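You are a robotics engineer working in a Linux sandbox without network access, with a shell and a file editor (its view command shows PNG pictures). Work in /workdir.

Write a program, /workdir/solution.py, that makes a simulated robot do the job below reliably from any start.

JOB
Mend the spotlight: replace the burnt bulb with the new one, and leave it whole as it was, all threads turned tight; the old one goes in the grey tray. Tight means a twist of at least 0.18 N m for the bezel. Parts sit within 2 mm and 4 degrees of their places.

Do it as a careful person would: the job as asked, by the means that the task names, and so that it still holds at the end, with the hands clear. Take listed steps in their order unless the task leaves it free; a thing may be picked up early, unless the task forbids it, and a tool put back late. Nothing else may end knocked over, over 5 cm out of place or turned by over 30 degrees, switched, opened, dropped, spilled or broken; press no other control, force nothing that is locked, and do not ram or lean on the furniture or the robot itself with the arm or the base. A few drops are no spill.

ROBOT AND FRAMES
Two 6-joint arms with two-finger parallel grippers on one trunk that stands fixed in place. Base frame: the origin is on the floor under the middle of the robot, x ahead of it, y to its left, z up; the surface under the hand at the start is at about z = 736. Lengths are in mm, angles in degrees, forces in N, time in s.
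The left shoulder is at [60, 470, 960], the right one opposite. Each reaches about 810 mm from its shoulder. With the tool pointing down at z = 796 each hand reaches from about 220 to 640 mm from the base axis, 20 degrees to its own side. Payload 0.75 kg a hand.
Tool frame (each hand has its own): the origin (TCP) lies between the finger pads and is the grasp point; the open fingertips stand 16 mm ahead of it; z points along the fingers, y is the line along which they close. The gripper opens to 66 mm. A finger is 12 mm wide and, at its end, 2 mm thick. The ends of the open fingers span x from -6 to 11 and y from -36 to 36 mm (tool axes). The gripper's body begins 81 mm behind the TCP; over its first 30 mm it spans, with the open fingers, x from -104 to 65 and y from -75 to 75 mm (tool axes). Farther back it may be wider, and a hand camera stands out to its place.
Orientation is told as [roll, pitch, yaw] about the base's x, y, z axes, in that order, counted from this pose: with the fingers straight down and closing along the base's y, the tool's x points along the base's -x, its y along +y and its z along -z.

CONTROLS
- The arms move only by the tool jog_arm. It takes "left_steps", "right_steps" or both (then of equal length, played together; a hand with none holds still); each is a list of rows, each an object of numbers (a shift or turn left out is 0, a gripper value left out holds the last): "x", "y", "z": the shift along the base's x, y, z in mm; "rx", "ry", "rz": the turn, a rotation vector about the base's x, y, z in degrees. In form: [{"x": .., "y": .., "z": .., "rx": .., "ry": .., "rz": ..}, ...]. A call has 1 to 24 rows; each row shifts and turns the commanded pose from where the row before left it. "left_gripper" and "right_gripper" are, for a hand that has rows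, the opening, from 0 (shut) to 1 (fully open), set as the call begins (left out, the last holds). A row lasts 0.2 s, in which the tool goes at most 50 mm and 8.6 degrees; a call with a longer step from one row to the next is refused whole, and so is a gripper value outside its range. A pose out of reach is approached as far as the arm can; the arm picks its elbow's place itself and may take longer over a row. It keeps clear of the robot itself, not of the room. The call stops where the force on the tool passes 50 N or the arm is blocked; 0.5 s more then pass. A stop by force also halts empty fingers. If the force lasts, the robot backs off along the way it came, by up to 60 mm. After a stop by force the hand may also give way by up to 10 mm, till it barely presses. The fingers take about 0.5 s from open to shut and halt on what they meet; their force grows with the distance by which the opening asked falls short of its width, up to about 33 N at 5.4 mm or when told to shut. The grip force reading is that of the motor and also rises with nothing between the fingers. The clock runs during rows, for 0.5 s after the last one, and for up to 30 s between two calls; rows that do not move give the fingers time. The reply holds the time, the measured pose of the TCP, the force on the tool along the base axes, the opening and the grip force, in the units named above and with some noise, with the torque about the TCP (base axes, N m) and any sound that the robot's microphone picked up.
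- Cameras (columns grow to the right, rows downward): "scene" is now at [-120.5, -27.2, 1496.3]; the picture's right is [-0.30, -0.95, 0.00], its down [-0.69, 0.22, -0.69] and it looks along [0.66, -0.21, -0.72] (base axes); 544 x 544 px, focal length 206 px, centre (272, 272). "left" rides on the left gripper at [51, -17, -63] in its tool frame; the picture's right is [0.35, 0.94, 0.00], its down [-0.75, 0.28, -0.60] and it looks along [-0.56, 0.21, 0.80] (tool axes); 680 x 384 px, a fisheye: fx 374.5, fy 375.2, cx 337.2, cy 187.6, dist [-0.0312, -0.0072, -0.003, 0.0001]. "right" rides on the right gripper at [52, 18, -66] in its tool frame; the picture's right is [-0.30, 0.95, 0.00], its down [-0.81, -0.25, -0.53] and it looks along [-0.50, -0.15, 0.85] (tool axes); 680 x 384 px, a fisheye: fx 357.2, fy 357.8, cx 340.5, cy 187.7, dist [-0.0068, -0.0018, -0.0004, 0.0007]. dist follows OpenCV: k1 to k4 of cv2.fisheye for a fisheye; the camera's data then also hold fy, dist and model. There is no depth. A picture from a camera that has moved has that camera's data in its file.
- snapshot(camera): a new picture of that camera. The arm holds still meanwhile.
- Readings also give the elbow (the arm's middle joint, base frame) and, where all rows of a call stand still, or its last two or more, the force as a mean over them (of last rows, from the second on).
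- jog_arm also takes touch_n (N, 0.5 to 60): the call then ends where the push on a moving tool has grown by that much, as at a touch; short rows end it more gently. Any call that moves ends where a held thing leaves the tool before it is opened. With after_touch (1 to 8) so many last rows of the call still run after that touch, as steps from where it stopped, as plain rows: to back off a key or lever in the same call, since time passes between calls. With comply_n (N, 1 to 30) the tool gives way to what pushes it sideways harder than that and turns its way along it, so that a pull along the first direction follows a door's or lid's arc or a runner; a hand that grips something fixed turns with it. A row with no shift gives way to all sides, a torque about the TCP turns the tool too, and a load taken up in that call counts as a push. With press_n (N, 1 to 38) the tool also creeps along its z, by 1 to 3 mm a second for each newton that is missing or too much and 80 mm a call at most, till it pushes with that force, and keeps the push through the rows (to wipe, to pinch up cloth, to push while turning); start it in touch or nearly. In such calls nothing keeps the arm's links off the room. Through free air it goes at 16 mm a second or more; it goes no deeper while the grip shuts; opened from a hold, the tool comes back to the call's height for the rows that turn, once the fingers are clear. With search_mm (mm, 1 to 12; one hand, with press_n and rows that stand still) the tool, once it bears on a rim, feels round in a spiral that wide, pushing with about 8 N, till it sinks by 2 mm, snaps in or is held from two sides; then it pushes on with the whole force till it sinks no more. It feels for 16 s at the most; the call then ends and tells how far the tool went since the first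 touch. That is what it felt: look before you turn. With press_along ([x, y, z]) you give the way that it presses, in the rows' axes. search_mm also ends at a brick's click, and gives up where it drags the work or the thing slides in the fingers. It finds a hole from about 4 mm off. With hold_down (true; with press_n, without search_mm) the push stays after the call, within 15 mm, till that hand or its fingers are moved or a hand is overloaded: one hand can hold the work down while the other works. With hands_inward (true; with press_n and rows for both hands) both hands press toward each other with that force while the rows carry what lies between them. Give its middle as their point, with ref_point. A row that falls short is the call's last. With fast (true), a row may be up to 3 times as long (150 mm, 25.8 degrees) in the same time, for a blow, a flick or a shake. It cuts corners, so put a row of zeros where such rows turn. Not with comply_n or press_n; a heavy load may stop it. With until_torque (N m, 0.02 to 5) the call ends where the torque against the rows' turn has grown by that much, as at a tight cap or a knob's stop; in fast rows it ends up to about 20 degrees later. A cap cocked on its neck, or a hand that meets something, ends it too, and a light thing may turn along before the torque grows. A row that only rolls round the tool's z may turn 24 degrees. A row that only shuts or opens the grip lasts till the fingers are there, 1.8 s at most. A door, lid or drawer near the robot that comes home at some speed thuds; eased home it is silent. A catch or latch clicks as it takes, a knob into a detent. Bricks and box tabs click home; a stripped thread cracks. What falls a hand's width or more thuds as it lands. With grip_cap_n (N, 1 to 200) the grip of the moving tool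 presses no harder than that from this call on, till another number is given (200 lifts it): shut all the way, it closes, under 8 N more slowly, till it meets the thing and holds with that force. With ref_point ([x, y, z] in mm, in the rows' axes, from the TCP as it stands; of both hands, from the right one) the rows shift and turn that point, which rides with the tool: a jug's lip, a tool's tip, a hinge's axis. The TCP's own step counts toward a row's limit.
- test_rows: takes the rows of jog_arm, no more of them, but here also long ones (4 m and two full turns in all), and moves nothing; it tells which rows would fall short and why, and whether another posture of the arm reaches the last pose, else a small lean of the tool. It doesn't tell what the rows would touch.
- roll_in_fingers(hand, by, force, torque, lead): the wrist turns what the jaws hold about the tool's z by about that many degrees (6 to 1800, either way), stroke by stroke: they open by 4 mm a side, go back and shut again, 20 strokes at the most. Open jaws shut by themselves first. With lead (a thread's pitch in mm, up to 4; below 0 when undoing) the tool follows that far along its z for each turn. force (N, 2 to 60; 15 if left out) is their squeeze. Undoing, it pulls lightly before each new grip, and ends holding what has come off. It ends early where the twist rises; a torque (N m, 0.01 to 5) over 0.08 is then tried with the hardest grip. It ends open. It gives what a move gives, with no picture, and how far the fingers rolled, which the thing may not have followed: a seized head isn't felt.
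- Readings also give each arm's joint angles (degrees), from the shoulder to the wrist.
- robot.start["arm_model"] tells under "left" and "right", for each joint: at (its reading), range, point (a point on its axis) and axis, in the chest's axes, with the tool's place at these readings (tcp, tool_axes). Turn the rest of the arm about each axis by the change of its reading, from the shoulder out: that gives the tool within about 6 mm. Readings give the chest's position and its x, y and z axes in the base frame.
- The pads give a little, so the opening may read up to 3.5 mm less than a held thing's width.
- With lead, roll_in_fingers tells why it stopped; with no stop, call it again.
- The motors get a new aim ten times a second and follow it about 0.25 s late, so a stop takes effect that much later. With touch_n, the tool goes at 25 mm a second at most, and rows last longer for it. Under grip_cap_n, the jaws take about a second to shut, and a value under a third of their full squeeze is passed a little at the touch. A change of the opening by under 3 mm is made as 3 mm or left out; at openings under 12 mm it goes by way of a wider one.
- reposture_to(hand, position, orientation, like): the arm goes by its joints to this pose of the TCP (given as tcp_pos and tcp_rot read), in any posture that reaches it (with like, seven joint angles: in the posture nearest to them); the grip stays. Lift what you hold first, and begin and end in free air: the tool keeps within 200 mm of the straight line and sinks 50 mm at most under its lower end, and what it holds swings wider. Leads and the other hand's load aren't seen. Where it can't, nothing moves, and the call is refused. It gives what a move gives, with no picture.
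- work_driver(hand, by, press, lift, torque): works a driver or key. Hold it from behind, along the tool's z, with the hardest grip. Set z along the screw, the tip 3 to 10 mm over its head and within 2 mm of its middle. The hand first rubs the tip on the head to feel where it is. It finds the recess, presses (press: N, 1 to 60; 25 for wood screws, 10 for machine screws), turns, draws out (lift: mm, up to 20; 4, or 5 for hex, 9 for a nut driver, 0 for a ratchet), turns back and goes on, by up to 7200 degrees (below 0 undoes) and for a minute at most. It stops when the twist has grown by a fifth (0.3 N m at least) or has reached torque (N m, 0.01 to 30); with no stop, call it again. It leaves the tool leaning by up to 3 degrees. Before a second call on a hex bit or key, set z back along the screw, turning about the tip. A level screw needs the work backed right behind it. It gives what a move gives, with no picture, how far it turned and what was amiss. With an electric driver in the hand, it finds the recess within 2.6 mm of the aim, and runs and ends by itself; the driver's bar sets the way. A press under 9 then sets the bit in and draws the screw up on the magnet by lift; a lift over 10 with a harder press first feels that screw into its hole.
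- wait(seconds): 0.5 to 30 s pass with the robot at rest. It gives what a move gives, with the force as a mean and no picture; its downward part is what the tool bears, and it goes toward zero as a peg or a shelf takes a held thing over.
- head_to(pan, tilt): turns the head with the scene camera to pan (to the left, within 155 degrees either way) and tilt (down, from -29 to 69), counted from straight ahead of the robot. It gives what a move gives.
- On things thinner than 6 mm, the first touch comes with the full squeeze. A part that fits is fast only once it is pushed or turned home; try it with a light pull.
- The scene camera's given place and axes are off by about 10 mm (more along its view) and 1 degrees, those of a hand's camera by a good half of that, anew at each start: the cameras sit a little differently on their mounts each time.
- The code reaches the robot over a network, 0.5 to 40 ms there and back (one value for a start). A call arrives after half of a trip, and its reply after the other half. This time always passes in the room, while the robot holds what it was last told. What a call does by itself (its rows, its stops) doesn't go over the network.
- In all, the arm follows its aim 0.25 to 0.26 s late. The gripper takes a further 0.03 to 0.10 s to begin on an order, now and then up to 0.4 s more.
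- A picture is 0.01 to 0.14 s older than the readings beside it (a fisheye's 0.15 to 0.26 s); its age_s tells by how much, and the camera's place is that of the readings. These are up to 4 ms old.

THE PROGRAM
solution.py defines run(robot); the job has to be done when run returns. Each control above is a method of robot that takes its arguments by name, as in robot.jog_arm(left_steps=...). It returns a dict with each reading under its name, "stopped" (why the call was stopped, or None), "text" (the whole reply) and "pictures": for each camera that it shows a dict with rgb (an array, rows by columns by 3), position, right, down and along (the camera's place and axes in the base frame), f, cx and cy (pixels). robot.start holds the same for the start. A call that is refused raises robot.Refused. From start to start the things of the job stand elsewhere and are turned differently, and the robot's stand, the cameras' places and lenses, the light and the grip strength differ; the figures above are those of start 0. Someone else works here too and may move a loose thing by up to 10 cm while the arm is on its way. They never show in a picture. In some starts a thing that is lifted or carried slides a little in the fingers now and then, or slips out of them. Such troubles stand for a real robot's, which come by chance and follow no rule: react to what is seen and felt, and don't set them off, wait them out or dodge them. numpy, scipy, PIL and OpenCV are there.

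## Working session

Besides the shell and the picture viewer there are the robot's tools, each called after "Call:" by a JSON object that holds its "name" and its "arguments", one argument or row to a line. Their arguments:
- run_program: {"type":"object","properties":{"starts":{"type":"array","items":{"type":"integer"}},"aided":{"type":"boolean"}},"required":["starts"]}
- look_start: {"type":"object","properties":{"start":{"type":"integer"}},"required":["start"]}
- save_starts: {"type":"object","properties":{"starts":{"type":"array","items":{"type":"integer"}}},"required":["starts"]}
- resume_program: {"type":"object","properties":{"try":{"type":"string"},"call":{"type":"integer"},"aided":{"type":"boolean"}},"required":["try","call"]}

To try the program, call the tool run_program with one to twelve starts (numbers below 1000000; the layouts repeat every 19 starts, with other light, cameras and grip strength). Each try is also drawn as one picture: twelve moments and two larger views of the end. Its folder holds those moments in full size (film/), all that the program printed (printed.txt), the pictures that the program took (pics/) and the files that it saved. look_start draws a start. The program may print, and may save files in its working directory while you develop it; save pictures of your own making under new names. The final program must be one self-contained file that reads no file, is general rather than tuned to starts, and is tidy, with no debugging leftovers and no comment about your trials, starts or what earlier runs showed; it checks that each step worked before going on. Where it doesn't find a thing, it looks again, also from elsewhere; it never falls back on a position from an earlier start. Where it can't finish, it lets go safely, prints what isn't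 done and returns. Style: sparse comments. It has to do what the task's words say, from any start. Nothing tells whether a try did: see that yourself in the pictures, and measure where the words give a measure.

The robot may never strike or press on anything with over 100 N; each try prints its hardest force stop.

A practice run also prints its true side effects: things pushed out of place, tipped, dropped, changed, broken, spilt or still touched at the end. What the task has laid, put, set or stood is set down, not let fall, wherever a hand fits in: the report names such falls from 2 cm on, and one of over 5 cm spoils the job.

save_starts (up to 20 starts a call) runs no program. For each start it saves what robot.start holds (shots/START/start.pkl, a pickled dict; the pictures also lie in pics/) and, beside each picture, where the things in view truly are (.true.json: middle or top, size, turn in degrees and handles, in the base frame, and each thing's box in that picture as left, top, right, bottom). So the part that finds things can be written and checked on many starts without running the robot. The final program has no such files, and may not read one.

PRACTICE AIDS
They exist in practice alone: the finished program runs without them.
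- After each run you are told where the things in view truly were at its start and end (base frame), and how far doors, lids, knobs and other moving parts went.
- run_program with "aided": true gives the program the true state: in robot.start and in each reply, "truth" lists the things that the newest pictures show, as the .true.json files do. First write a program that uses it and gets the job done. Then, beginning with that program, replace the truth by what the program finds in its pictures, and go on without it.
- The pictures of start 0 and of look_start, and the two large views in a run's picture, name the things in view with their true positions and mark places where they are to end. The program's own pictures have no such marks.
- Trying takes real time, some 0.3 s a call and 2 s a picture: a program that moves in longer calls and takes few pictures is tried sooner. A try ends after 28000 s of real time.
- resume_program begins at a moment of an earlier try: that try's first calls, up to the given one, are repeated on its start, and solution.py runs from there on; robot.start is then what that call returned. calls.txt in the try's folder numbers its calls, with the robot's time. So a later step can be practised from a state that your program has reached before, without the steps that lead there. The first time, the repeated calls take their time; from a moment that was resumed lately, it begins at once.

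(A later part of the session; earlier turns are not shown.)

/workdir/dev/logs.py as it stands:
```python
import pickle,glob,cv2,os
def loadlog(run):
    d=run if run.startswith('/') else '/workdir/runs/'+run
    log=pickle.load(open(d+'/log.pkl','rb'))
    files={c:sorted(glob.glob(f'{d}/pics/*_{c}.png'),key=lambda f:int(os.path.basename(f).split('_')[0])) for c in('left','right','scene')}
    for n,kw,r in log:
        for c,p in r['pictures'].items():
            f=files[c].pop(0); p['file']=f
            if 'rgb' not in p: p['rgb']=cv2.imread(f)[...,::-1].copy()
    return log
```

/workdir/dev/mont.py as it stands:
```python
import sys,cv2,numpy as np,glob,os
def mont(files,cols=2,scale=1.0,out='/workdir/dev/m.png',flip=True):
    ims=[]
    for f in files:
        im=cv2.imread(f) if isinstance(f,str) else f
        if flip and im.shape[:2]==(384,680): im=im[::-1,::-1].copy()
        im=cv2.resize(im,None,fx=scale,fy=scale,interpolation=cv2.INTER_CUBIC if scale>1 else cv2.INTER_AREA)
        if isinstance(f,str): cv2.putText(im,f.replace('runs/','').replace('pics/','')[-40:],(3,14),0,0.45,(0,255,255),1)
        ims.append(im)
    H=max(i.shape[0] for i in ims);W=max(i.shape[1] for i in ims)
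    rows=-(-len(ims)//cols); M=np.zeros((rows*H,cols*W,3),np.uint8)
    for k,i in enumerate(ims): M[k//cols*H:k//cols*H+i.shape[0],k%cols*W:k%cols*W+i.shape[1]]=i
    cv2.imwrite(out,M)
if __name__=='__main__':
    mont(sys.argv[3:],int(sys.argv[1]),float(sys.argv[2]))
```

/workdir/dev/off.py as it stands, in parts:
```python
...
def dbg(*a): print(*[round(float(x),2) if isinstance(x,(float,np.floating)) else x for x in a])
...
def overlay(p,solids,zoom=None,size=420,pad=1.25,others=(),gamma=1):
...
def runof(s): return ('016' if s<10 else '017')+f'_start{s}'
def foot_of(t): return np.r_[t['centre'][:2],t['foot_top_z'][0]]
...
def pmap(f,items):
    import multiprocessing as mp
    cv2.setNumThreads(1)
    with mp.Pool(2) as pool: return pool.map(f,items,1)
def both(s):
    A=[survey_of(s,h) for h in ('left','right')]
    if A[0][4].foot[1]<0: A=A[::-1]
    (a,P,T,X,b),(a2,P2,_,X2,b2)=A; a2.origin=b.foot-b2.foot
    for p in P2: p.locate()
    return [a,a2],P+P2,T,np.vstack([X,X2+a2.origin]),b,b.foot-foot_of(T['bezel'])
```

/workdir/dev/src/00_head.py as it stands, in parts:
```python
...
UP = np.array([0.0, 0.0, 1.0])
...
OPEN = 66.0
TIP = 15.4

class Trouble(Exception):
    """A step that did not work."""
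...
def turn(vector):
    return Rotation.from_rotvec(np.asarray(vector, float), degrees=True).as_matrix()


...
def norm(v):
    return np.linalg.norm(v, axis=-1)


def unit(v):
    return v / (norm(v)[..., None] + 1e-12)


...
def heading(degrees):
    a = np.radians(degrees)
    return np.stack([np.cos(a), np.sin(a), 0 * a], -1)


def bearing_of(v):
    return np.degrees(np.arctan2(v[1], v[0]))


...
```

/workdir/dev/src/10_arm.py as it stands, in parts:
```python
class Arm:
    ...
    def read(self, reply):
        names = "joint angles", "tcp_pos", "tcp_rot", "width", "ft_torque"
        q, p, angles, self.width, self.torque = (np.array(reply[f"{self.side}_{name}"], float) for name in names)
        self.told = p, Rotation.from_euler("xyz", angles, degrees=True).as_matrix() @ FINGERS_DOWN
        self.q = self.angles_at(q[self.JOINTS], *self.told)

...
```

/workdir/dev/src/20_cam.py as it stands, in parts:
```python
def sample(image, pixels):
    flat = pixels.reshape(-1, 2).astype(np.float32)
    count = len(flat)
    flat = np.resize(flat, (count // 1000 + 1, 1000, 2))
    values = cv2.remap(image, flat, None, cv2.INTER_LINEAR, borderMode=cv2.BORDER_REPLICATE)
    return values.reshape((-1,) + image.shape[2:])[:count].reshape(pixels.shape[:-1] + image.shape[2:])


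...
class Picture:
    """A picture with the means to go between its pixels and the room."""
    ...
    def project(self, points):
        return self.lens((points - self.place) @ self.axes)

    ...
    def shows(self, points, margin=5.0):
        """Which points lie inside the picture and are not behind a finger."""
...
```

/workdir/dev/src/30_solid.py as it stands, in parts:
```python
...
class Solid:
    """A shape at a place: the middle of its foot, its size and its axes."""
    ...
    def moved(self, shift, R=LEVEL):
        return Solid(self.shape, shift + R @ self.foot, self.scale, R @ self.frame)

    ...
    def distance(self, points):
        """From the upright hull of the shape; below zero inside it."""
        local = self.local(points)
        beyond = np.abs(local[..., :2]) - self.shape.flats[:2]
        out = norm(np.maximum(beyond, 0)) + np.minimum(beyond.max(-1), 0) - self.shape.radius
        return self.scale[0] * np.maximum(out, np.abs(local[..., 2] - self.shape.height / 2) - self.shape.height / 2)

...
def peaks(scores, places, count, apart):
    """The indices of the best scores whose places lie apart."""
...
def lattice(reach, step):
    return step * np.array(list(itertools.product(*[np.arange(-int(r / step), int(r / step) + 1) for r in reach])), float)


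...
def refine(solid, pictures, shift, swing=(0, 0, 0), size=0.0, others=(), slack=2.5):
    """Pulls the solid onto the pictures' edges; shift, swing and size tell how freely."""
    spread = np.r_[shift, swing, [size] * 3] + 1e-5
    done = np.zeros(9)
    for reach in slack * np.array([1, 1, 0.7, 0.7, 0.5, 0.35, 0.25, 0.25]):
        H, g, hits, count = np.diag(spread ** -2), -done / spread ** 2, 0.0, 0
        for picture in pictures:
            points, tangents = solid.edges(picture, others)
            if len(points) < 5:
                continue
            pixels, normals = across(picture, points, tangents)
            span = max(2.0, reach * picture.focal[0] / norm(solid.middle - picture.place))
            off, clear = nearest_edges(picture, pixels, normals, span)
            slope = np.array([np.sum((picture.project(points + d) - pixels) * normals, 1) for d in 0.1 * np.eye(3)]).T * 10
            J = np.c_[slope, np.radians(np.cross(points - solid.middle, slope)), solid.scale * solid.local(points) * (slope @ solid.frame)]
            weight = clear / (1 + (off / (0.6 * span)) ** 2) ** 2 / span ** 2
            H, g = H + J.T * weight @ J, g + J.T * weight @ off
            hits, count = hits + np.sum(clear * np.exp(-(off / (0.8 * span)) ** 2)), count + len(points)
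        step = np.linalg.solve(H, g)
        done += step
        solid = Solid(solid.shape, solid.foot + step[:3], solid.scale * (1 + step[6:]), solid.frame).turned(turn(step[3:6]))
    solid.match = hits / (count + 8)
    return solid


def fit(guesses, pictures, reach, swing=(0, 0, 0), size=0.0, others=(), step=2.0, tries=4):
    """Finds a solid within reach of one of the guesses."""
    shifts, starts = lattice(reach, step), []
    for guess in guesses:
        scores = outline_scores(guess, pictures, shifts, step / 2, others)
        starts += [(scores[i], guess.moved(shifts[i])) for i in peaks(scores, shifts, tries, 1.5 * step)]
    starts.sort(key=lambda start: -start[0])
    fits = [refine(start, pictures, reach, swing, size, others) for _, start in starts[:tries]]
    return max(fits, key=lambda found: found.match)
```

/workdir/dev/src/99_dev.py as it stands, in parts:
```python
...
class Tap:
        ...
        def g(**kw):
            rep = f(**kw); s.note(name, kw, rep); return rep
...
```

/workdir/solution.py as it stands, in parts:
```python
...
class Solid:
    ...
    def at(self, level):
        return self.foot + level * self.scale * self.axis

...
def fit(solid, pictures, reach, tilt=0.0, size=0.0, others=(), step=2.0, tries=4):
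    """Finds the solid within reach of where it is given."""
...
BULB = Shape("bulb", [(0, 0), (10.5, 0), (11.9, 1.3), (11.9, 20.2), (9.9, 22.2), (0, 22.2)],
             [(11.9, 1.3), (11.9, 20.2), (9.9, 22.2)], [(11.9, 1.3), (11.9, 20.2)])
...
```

```bash
cd /workdir/dev; cat > src/40_bench.py <<'E'


def hues(picture, low, high, saturation):
    hue, strength, value = cv2.split(cv2.cvtColor(picture.soft / 255, cv2.COLOR_RGB2HSV))
    return (hue > low) & (hue < high) & (strength > saturation) & (value > 0.2)


def orange(picture):
    return hues(picture, 10, 38, 0.64)


def gold(picture):
    return hues(picture, 40, 72, 0.42)


def dark(picture):
    value = picture.soft.max(2)
    return value < 0.45 * np.percentile(value, 75)


def busy(picture):
    level = np.log(picture.soft + 25)
    return np.hypot(cv2.Sobel(level, -1, 1, 0), cv2.Sobel(level, -1, 0, 1)).max(2) > 0.2


def tones(picture):
    """Greenness, warmth and brightness of each pixel on a log scale."""
    return np.log(cv2.GaussianBlur(picture.soft, (0, 0), 1.2) + 10) @ np.float32([[-0.5, 1, 0], [1, 0, 1], [-0.5, -1, 0]])


def nearest_views(pictures, point, count):
    return sorted((p for p in pictures if p.shows(point, 12)), key=lambda p: norm(p.place - point))[:count]


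def votes(tint, pictures, places, radius):
    """How much of a ball at each place shows this tint, over the pictures that show it."""
    total, count = 0.0, 0.0
    for picture in pictures:
        seen = picture.shows(places)
        if seen.any():
            blur = 0.5 * radius * picture.focal[0] / np.median(norm(places[seen] - picture.place))
            total = total + seen * sample(cv2.GaussianBlur(np.float32(tint(picture)), (0, 0), blur), picture.project(places))
        count = count + seen
    return total / (count + 0.7)


def spot_lamp(picture):
    """The lamp's rough place in a scene picture: orange on a dark body on the green table."""
    places = np.array([480, 0, TABLE_ABOUT]) + lattice((220, 400, 0), 4)
    share = lambda tint, around: np.mean([votes(tint, [picture], places + step, 10) for step in around], 0) * 1.7
    green = lambda p: tones(p)[..., 0] - 0.3 * np.abs(tones(p)[..., 1]) > 0.02
    scores = share(orange, [[-25, 0, 55], [-25, 0, 80], [-10, 18, 70], [-10, -18, 70]])
    scores *= np.minimum(share(dark, [[0, 38, 33]]), share(dark, [[0, -38, 33]])) + 0.1
    scores *= share(green, 105 * heading(np.arange(60, 301, 20))) + 0.05
    dbg("spot", scores[peaks(scores, places, 2, 50)])
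    return places[scores.argmax()] if scores.max() > 0.04 else None


def back_plane(points, lamp):
    """A point and the normal of the leaflet that leans behind the lamp."""
    points = points[(points[:, 2] > lamp[2] + 20) & (points[:, 0] > lamp[0] + 40) & (norm(points - lamp) < 400)]
    if len(points) < 20:
        raise Trouble("the room behind the lamp was not made out")
    a, b, c = np.random.default_rng(0).choice(points, (3, 500))
    normals = unit(np.cross(b - a, c - a))
    close = (np.abs(points @ normals.T - np.sum(a * normals, 1)) < 4) & (np.abs(normals[:, 0]) > 0.6)
    points = points[close[:, close.sum(0).argmax()]]
    normal = np.linalg.svd(points - points.mean(0), full_matrices=False)[2][2]
    return points.mean(0), -np.sign(normal[0]) * normal


class Bench:
    """The table round the lamp: where it is bare, and what stands about on it."""

    CELL = 3.0

    def __init__(self, pictures, points, lamp):
        self.height = lamp[2]
        self.back, self.normal = back_plane(points, lamp)
        ring, self.colour = lamp + np.vstack([r * heading(np.arange(70, 291, 5)) for r in (90, 110, 130, 150)]), {}
        for arm in {p.arm for p in pictures}:
            seen = np.vstack([sample(tones(p), p.project(ring))[p.shows(ring)] for p in pictures if p.arm is arm])
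            self.colour[arm] = np.median(seen[seen[:, 2] <= max(GLARE, np.percentile(seen[:, 2], 40))], 0)
        self.cells = lamp + self.CELL * np.mgrid[-110:111, -170:171, :1][..., 0].transpose(1, 2, 0)
        shown = np.array([p.shows(self.cells) for p in pictures])
        plain = np.sum(shown & [sample(np.float32(self.plain(p)), p.project(self.cells)) > 0.5 for p in pictures], 0)
        bare = (plain >= 0.7 + 0.25 * shown.sum(0)) & ((self.cells - self.back) @ self.normal > 3)
        patches = ndimage.label(ndimage.binary_opening(bare, iterations=3))[0]
        specks = ndimage.label(patches != 1 + np.bincount(patches.ravel(), minlength=2)[1:].argmax())[0]
        self.bare = (specks == 0) | (np.bincount(specks.ravel())[specks] < 6)
        hull = cv2.convexHull(np.argwhere(self.bare)[:, ::-1].astype(np.int32))
        self.top = cv2.fillConvexPoly(np.zeros(self.bare.shape, np.uint8), hull, 1) > 0
        self.margin = self.CELL * ndimage.distance_transform_edt(self.bare)
        self.clutter = np.zeros((0, 3))

    def plain(self, picture):
        tone = tones(picture)
        green, warm, bright = cv2.split(tone - self.colour[picture.arm])
        return ((np.abs(green) < 0.07) | (tone[..., 2] > GLARE)) & (np.abs(warm) < 0.14) & (bright > -0.6) & ~busy(picture)

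    def grey(self, picture):
        tone = tones(picture)
        green, warm, bright = cv2.split(tone - self.colour[picture.arm])
        return (green < -0.04) & (np.abs(warm) < 0.15) & (bright > -0.8) & (tone[..., 2] < GLARE)

    def note_clutter(self, known):
        """Takes all that is neither bare table nor a known solid for an obstacle."""
        taken = ~self.bare & np.all([solid.distance(self.cells + 10 * UP) > 25 for solid in known], 0)
        border = self.cells[taken & ~ndimage.binary_erosion(taken, border_value=1)][::2]
        self.clutter = np.vstack([border + 10 * UP, border + 25 * UP, border + 40 * UP, self.cells[::5, ::5][taken[::5, ::5]] + 40 * UP])
E
sed -i 's/^TIP = 15.4/TIP = 15.4\nTABLE_ABOUT = 736.0\nGLARE = np.log(258)/' src/00_head.py
cat > t9.py <<'E'
import off
from off import *
def job(s):
    A,P,T,X,b,d=both(s); log=loadlog(runof(s)); out=[]; off.dbg=lambda *a: out.append(a); t0=time.time()
    sc=Picture([r for n,kw,r in log if n=='snapshot'][0]['pictures']['scene']); L=spot_lamp(sc); k=b.scale[0]
    txt='%2d spot %s %s'%(s,None if L is None else (L-foot_of(T['bezel']))[:2],out[0][1])
    base=b.at(-38.5); table=foot_of(T['scrap tray'])[2]+d[2]
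    board=fit([Solid(BOARD,base,k,turn([0,0,y])) for y in range(0,180,6)],nearest_views(P[:11],base,6),(2,2,3),(0,0,4),others=[b],step=3)
    txt+=' board dz %.1f m %.2f'%(board.foot[2]-table,board.match)
    B=Bench(P,X,board.foot); txt+=' n %s'%B.normal; known=[b,board,Solid(BODY,board.foot,k,board.frame)]
    for name,sh,tint,sc_,turns,size in(('scrap tray',TRAY,B.grey,1.,range(0,180,10),.05),('new bulb',BULB,gold,k,[0],0)):
        G=[Solid(sh,np.zeros(3),sc_,turn([0,0,y])) for y in turns]; places=B.cells[B.top]; places=places[np.all([o.distance(places+10*UP)>5 for o in known],0)]
        v=votes(tint,P,places+G[0].middle,G[0].bulk*.7); I=peaks(v,places,3,G[0].bulk*1.5)
        F=[fit([g.moved(places[i]) for g in G],nearest_views(P,places[i]+G[0].middle,5),(16,16,2),(0,0,8*(size>0)),size,known,4,2) for i in I]; f=max(F,key=lambda f:f.match); known.append(f)
        txt+=' | %s v %s m %s e %s'%(name[-4:],v[I],np.array([f.match for f in F]),np.round(f.foot-d-foot_of(T[name]),1))
    B.note_clutter(known)
    O=np.array([np.where(p.shows(B.cells)[...,None],sample(p.soft,p.project(B.cells)),np.nan) for p in P]); M=np.nan_to_num(np.nanmedian(O,0))[...,::-1].astype(np.uint8)
    M[B.bare&~ndimage.binary_erosion(B.bare)]=(255,0,255); M[B.top&~ndimage.binary_erosion(B.top)]=(255,0,0)
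    return txt+' t%.0f'%(time.time()-t0),M[::-1,::-1].copy()
import warnings; warnings.simplefilter('ignore')
R=pmap(job,range(19)); print('\n'.join(r[0] for r in R)); mont([r[1] for r in R],4,1.35)
E
OMP_NUM_THREADS=1 python3 t9.py
```

```text
 0 spot [-19.  17.] [0.58 0.07] board dz -0.0 m 0.91 n [-0.85 -0.14  0.5 ] | tray v [0.72 0.43 0.2 ] m [0.58 0.12 0.23] e [-2.8  1.   0.6] | bulb v [0.73 0.36 0.28] m [0.21 0.21 0.74] e [ 0.3 -0.6  0.8] t7
 1 spot [-20.  -4.] [0.42 0.16] board dz -0.5 m 0.85 n [-0.86 -0.11  0.5 ] | tray v [0.89 0.37 0.3 ] m [0.56 0.16 0.21] e [-3.5  5.8  0.4] | bulb v [0.71 0.52 0.38] m [0.22 0.78 0.19] e [-1.5 -2.  -1.2] t8
 2 spot [-14. -23.] [0.81 0.22] board dz 0.5 m 0.90 n [-0.81 -0.3   0.5 ] | tray v [0.88 0.34 0.28] m [0.61 0.21 0.16] e [ 1.8 -2.7  0.1] | bulb v [0.61 0.51 0.28] m [0.19 0.56 0.17] e [-2.1 -2.1 -0.4] t7
 3 spot [-12.   4.] [0.39 0.13] board dz 0.4 m 0.90 n [-0.86 -0.13  0.5 ] | tray v [0.86 0.4  0.37] m [0.6  0.16 0.19] e [-1.7  0.6  0.8] | bulb v [0.75 0.64 0.38] m [0.2  0.73 0.27] e [-3.2 -0.9 -2.7] t7
 4 spot [8. 6.] [0.73 0.64] board dz 0.8 m 0.91 n [-0.85  0.14  0.5 ] | tray v [0.76 0.28 0.26] m [0.5  0.16 0.14] e [-4.2 -1.6  1.2] | bulb v [0.62 0.46 0.36] m [0.19 0.19 0.69] e [0.3 2.5 2.6] t7
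 5 spot [-218.  -25.] [0.73 0.42] board dz -0.7 m 0.90 n [-0.86  0.08  0.51] | tray v [0.85 0.45 0.39] m [0.54 0.18 0.18] e [ 0.3 -1.6 -0.9] | bulb v [0.67 0.55 0.4 ] m [0.24 0.7  0.2 ] e [ 0.6 -1.2 -2.6] t8
 6 spot [9. 6.] [0.66 0.16] board dz 0.1 m 0.89 n [-0.85 -0.14  0.5 ] | tray v [0.86 0.3  0.29] m [0.55 0.15 0.19] e [-6.9  7.   0.6] | bulb v [0.73 0.62 0.38] m [0.2  0.66 0.18] e [-0.3 -0.2  1.6] t7
 7 spot [-171. -226.] [0.8  0.79] board dz 0.5 m 0.87 n [-0.84 -0.22  0.5 ] | tray v [0.89 0.28 0.25] m [0.54 0.17 0.21] e [ 1.7 -2.6  0.5] | bulb v [0.77 0.73 0.67] m [0.22 0.16 0.2 ] e [ 34.6 317.7  -0.4] t7
 8 spot [  9. -13.] [0.69 0.36] board dz 1.1 m 0.85 n [-0.86  0.04  0.5 ] | tray v [0.9  0.4  0.34] m [0.53 0.17 0.15] e [ 2.  -1.4 -0.4] | bulb v [0.73 0.59 0.33] m [0.22 0.73 0.23] e [-1.2  1.   0.1] t8
 9 spot [-210.  252.] [0.63 0.59] board dz 0.2 m 0.93 n [-0.86  0.13  0.5 ] | tray v [0.77 0.3  0.23] m [0.62 0.21 0.17] e [ 0.7 -3.  -0.4] | bulb v [0.7  0.63 0.48] m [0.18 0.77 0.19] e [-0.6  0.1  0.7] t8
10 spot [-5. -8.] [0.2  0.12] board dz -0.5 m 0.88 n [-0.87 -0.03  0.5 ] | tray v [0.91 0.34 0.32] m [0.62 0.13 0.26] e [-2.1  5.2  0.2] | bulb v [0.73 0.58 0.39] m [0.19 0.71 0.15] e [-0.8  1.   0.8] t7
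11 spot [ 13. -14.] [0.29 0.12] board dz 0.4 m 0.90 n [-0.87  0.08  0.49] | tray v [0.87 0.47 0.4 ] m [0.58 0.14 0.14] e [-1.   1.7 -2. ] | bulb v [0.79 0.6  0.43] m [0.3  0.77 0.19] e [ 2.1 -0.1 -0.2] t7
12 spot [-10.   1.] [0.36 0.15] board dz -0.3 m 0.88 n [-0.87 -0.01  0.5 ] | tray v [0.88 0.47 0.43] m [0.57 0.16 0.17] e [ 2.5 -0.9 -0.3] | bulb v [0.81 0.54 0.46] m [0.18 0.77 0.19] e [ 2.2  0.6 -0.3] t7
13 spot [-14.  -1.] [0.52 0.42] board dz 1.1 m 0.84 n [-0.86 -0.08  0.51] | tray v [0.85 0.42 0.38] m [0.62 0.14 0.18] e [-2.2 -0.1  0.8] | bulb v [0.82 0.6  0.51] m [0.19 0.73 0.19] e [ 1.8  0.2 -0.1] t7
14 spot [-10.   3.] [0.76 0.1 ] board dz 0.1 m 0.89 n [-0.87  0.03  0.5 ] | tray v [0.92 0.39 0.27] m [0.59 0.2  0.23] e [ 1.2  0.3 -1. ] | bulb v [0.77 0.65 0.41] m [0.2  0.85 0.22] e [0.2 0.5 0.1] t7
15 spot [ -2. -30.] [0.41 0.18] board dz 0.2 m 0.87 n [-0.83 -0.23  0.5 ] | tray v [0.86 0.31 0.31] m [0.54 0.16 0.2 ] e [-1.3  0.9 -0. ] | bulb v [0.75 0.58 0.55] m [0.25 0.16 0.67] e [-0.5 -1.5  0.9] t7
16 spot [-11.  -5.] [0.5  0.16] board dz 0.3 m 0.90 n [-0.84 -0.2   0.5 ] | tray v [0.74 0.34 0.28] m [0.6  0.13 0.22] e [-1.  -1.1  1.4] | bulb v [0.63 0.37 0.36] m [0.22 0.2  0.83] e [ 0.3 -1.9  0.1] t7
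17 spot [-2. 22.] [0.64 0.27] board dz -0.8 m 0.90 n [-0.87 -0.02  0.5 ] | tray v [0.75 0.21 0.15] m [0.5  0.15 0.09] e [-4.1 -1.4 -1.4] | bulb v [0.78 0.42 0.42] m [0.28 0.19 0.2 ] e [ 60.8 324.7  -1.9] t7
18 spot [12. -5.] [0.91 0.71] board dz 0.4 m 0.89 n [-0.85  0.17  0.51] | tray v [0.91 0.44 0.4 ] m [0.7  0.21 0.12] e [-1.1  0.9  0.8] | bulb v [0.71 0.62 0.37] m [0.19 0.74 0.15] e [ 1.2  0.4 -0.7] t7
```

View /workdir/dev/m.png

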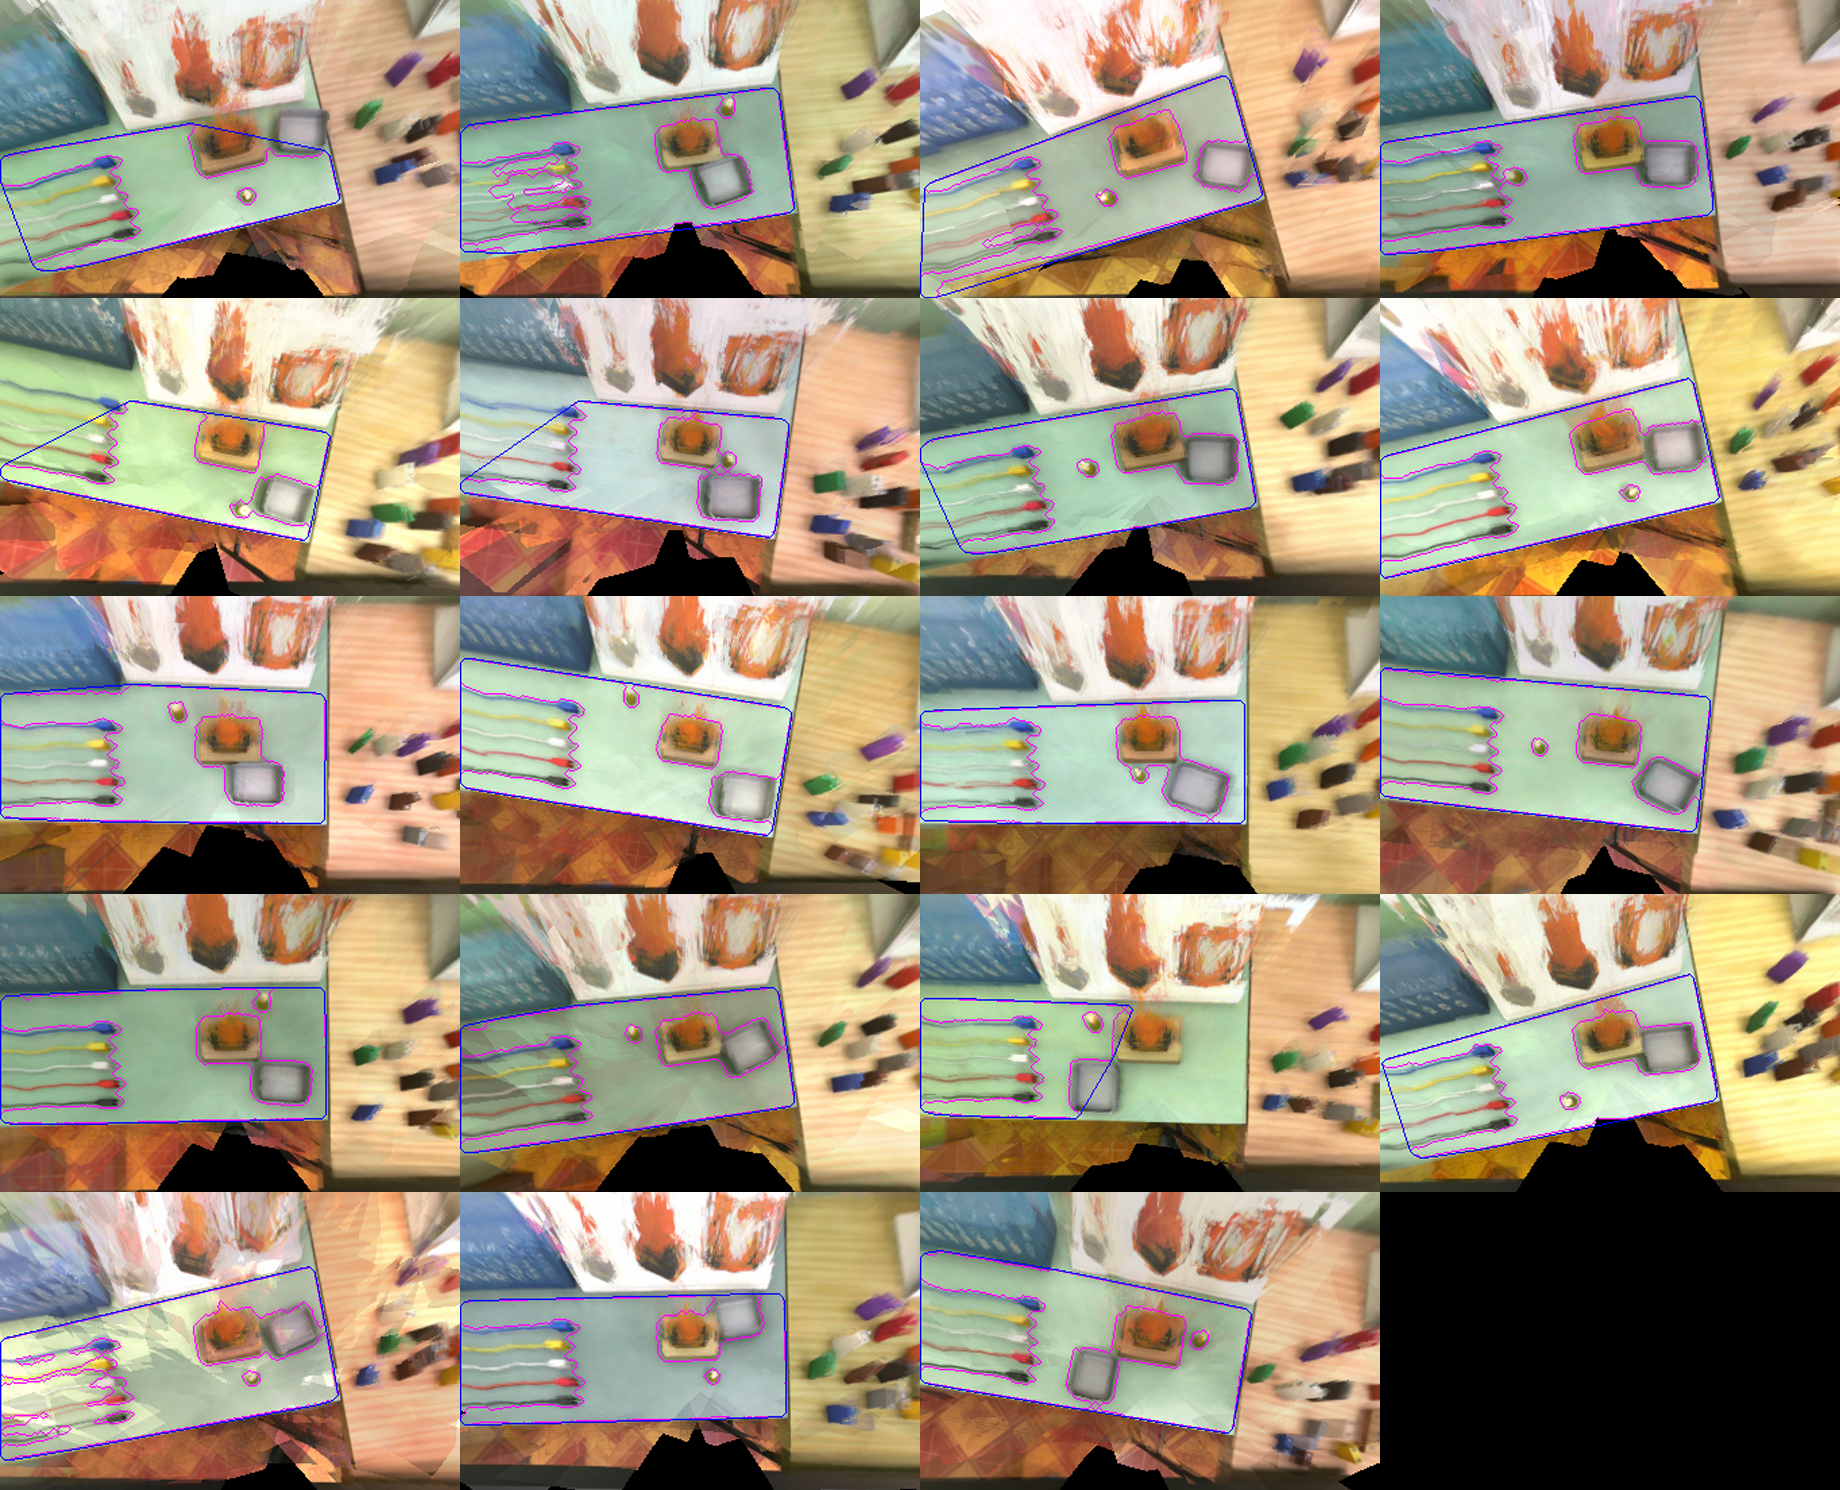

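```bash
cd /workdir/dev; python3 - <<'E'
s=open('src/40_bench.py').read()
s=s.replace("""    return hues(picture, 40, 72, 0.42)
""","""    return hues(picture, 40, 72, 0.42) & dark(picture, 0.85)
""").replace("def dark(picture):","def dark(picture, share=0.45):").replace("value < 0.45 * np","value < share * np")
s=s.replace("""    green = lambda p: tones(p)[..., 0] - 0.3 * np.abs(tones(p)[..., 1]) > 0.02
""","""    green = lambda p: hues(p, 65, 215, 0.05) & ~dark(p, 0.65)
""").replace("""    scores *= share(green, 105 * heading(np.arange(60, 301, 20))) + 0.05
""","""    scores *= share(green, np.vstack([r * heading(np.arange(80, 281, 20)) for r in (100, 140)])) ** 2
""")
s=s.replace("""        patches = ndimage.label(ndimage.binary_opening(bare, iterations=3))[0]
        specks = ndimage.label(patches != 1 + np.bincount(patches.ravel(), minlength=2)[1:].argmax())[0]
""","""        patches = ndimage.label(ndimage.binary_opening(bare, iterations=2))[0]
        specks = ndimage.label((patches == 0) | ~np.isin(patches, patches[norm(self.cells - lamp) < 110]))[0]
""")
open('src/40_bench.py','w').write(s)
s=open('src/30_solid.py').read()
s=s.replace("refine(start, pictures, reach, swing, size, others) for","refine(start, pictures, reach, swing, size, others, max(2.5, step)) for")
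s=s.replace("for reach in slack * np.array([1, 1, 0.7, 0.7, 0.5, 0.35, 0.25, 0.25]):","for reach in np.r_[slack, np.geomspace(slack, 0.6, 6), 0.6]:")
open('src/30_solid.py','w').write(s)
s=open('t9.py').read()
s=s.replace("known,4,2) for i in I]","known,4,6 if size else 2) for i in I[:1 if size else 4]]").replace("peaks(v,places,3,","peaks(v,places,2 if size else 4,").replace("txt+=' n %s'%B.normal;","")
s=s.replace("    B.note_clutter(known)","        if size: txt+=' %s'%np.round(np.sort(f.scale*[100,86,25])[::-1]-T[name]['size'])\n    B.note_clutter(known)").replace("txt+' t%.0f'%(time.time()-t0)","txt+' %d'%B.top.sum()").replace("    txt+=' board dz %.1f m %.2f'%(board.foot[2]-table,board.match)\n","")
open('t9.py','w').write(s)
E
OMP_NUM_THREADS=1 python3 t9.py
```

```text
 0 spot [-19.  17.] [0.49 0.03] | tray v [0.81 0.43] m [0.65] e [-1.8 -0.2 -0.4] [-1.  4.  0.] | bulb v [0.3  0.26 0.11 0.07] m [0.24 0.73 0.23 0.25] e [ 0.6 -0.6  0.9] 20498
 1 spot [-20.  -4.] [0.32 0.07] | tray v [0.89 0.37] m [0.57] e [-3.1  5.7 -0.4] [ 7. -1.  0.] | bulb v [0.51 0.27 0.18 0.12] m [0.78 0.24 0.22 0.2 ] e [-1.5 -2.  -1.2] 23745
 2 spot [-18. -23.] [0.67 0.05] | tray v [0.88 0.34] m [0.58] e [ 1.4 -2.4  1.7] [-3.  1. -1.] | bulb v [0.5  0.26 0.18 0.16] m [0.7  0.26 0.32 0.27] e [-0.4  0.3 -2.4] 22831
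 3 spot [-8.  4.] [0.27 0.04] | tray v [0.86 0.4 ] m [0.61] e [-0.6  0.7  0.8] [-2.  0.  0.] | bulb v [0.61 0.33 0.31 0.3 ] m [0.73 0.25 0.12 0.28] e [-3.2 -0.9 -2.7] 21516
 4 spot [8. 6.] [0.58 0.04] | tray v [0.76 0.29] m [0.53] e [-4.3 -0.6  2.9] [9. 2. 1.] | bulb v [0.34 0.31 0.15 0.15] m [0.69 0.19 0.24 0.2 ] e [0.2 2.5 2.6] 18756
 5 spot [  6. -21.] [0.24 0.05] | tray v [0.86 0.45] m [0.59] e [ 0.5 -1.6 -2.2] [-2. -1. -0.] | bulb v [0.55 0.35 0.18 0.04] m [0.7  0.27 0.21 0.28] e [ 0.6 -1.3 -2.6] 20002
 6 spot [17. 10.] [0.44 0.06] | tray v [0.86 0.3 ] m [0.56] e [-6.9  7.4  0.8] [ 1. -7. -0.] | bulb v [0.61 0.32 0.15 0.08] m [0.67 0.25 0.19 0.21] e [-0.3 -0.3  1.9] 21978
 7 spot [ 21. -18.] [0.72 0.03] | tray v [0.89 0.28] m [0.68] e [ 1.7 -1.8 -0.5] [-3. -1. -0.] | bulb v [0.35 0.31 0.28 0.17] m [0.73 0.22 0.16 0.22] e [ 1.1 -1.  -0.3] 22965
 8 spot [  9. -13.] [0.53 0.06] | tray v [0.9 0.4] m [0.56] e [ 1.8 -1.4  0.2] [-1.  3. -2.] | bulb v [0.58 0.22 0.09 0.03] m [0.74 0.24 0.22 0.19] e [-1.2  1.   0.1] 24030
 9 spot [-10.   8.] [0.28 0.08] | tray v [0.77 0.3 ] m [0.62] e [ 0.7 -2.8 -0.2] [-9. -3. -1.] | bulb v [0.61 0.35 0.19 0.16] m [0.77 0.18 0.18 0.27] e [-0.6  0.1  0.7] 23417
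10 spot [-1. -8.] [0.14 0.03] | tray v [0.91 0.34] m [0.62] e [-2.6  5.4 -0.8] [-7. -2.  0.] | bulb v [0.55 0.34 0.24 0.17] m [0.71 0.18 0.22 0.18] e [-0.5  1.4  0.2] 21263
11 spot [  9. -14.] [0.2  0.04] | tray v [0.87 0.47] m [0.62] e [-0.6  1.5 -2. ] [-2.  3.  1.] | bulb v [0.59 0.37 0.16 0.05] m [0.77 0.3  0.19 0.17] e [ 2.1 -0.1 -0.2] 23966
12 spot [-10.   1.] [0.26 0.06] | tray v [0.88 0.47] m [0.72] e [ 2.3 -1.3  0.5] [-2. -0. -1.] | bulb v [0.51 0.35 0.19 0.09] m [0.77 0.24 0.18 0.18] e [ 2.2  0.6 -0.3] 23824
13 spot [-18.  -1.] [0.3  0.14] | tray v [0.85 0.42] m [0.71] e [-2.2  0.4  1.3] [-1. -1.  0.] | bulb v [0.59 0.36 0.22 0.21] m [0.73 0.2  0.21 0.13] e [ 1.8  0.2 -0.1] 23350
14 spot [-10.   3.] [0.68 0.04] | tray v [0.91 0.37] m [0.57] e [ 3.2  0.1 -0.8] [-4. -3. -1.] | bulb v [0.6  0.37 0.35 0.33] m [0.84 0.17 0.17 0.23] e [0.3 0.5 0.1] 20983
15 spot [ -2. -30.] [0.27 0.04] | tray v [0.86 0.31] m [0.64] e [-1.5  1.3  0.6] [-4. -0.  1.] | bulb v [0.53 0.51 0.41 0.41] m [0.65 0.3  0.43 0.  ] e [ 0.1 -0.6 -0.6] 21651
16 spot [-11.  -5.] [0.46 0.07] | tray v [0.74 0.34] m [0.59] e [-0.3 -0.9  1.1] [-0.  4. -0.] | bulb v [0.33 0.18 0.15 0.07] m [0.83 0.22 0.72 0.22] e [ 0.3 -1.9  0.1] 23925
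17 spot [-2. 22.] [0.51 0.13] | tray v [0.75 0.21] m [0.51] e [-4.1 -1.  -1.4] [ 5.  5. -1.] | bulb v [0.34 0.2  0.2  0.19] m [0.74 0.15 0.22 0.28] e [-1.2  2.2 -1.4] 22447
18 spot [12. -5.] [0.66 0.05] | tray v [0.91 0.44] m [0.7] e [-1.1  0.9  0.2] [-0.  3. -1.] | bulb v [0.6  0.28 0.12 0.05] m [0.74 0.15 0.19 0.78] e [ 1.4  0.4 -0.8] 23818
```

```bash
cd /workdir/dev; cat > t7.py <<'E'
from off import *
ims=[]
for s in (6,1,9):
    A,P,T,X,b,d=both(s); k=b.scale; t=T['scrap tray']; print(t)
    tr=Solid(TRAY,foot_of(t)+d,np.array(t['size'])/[100,86,25],turn([0,0,t['yaw']])); Q=nearest_views(P,tr.middle,5)
    f=fit([Solid(TRAY,tr.foot,1.,turn([0,0,y])) for y in range(0,180,10)],Q,(16,16,2),(0,0,8),.05,[b],4,6); print(f.foot-tr.foot,f.match,f.scale*[100,86,25],bearing_of(f.frame[:,0]))
    ims+=[overlay(q,[f],others=[b],size=340) for q in Q[:4]]+[overlay(Q[0],[tr],others=[b],size=340)]
mont(ims,5)
E
python3 t7.py
```

```text
{'name': 'scrap tray', 'centre': [415.0, -114.0, 754.0], 'size': [98.0, 92.0, 25.0], 'yaw': -92.0, 'tilt': 0, 'foot_top_z': [741.0, 766.0]}
[-1.04  1.25 -0.24] 0.6626197877716109 [97.22 87.72 25.42] 87.16678899440731
{'name': 'scrap tray', 'centre': [399.0, -17.0, 750.0], 'size': [94.0, 86.0, 25.0], 'yaw': -72.0, 'tilt': 0, 'foot_top_z': [738.0, 763.0]}
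[-3.46  5.39  1.51] 0.5716444245105818 [99.15 85.03 24.59] 107.36411707224526
{'name': 'scrap tray', 'centre': [351.0, -234.0, 756.0], 'size': [107.0, 90.0, 27.0], 'yaw': -97.0, 'tilt': 0, 'foot_top_z': [743.0, 769.0]}
[0.   0.64 1.42] 0.6097401868695246 [102.34  87.    25.03] 80.14120548358264
```

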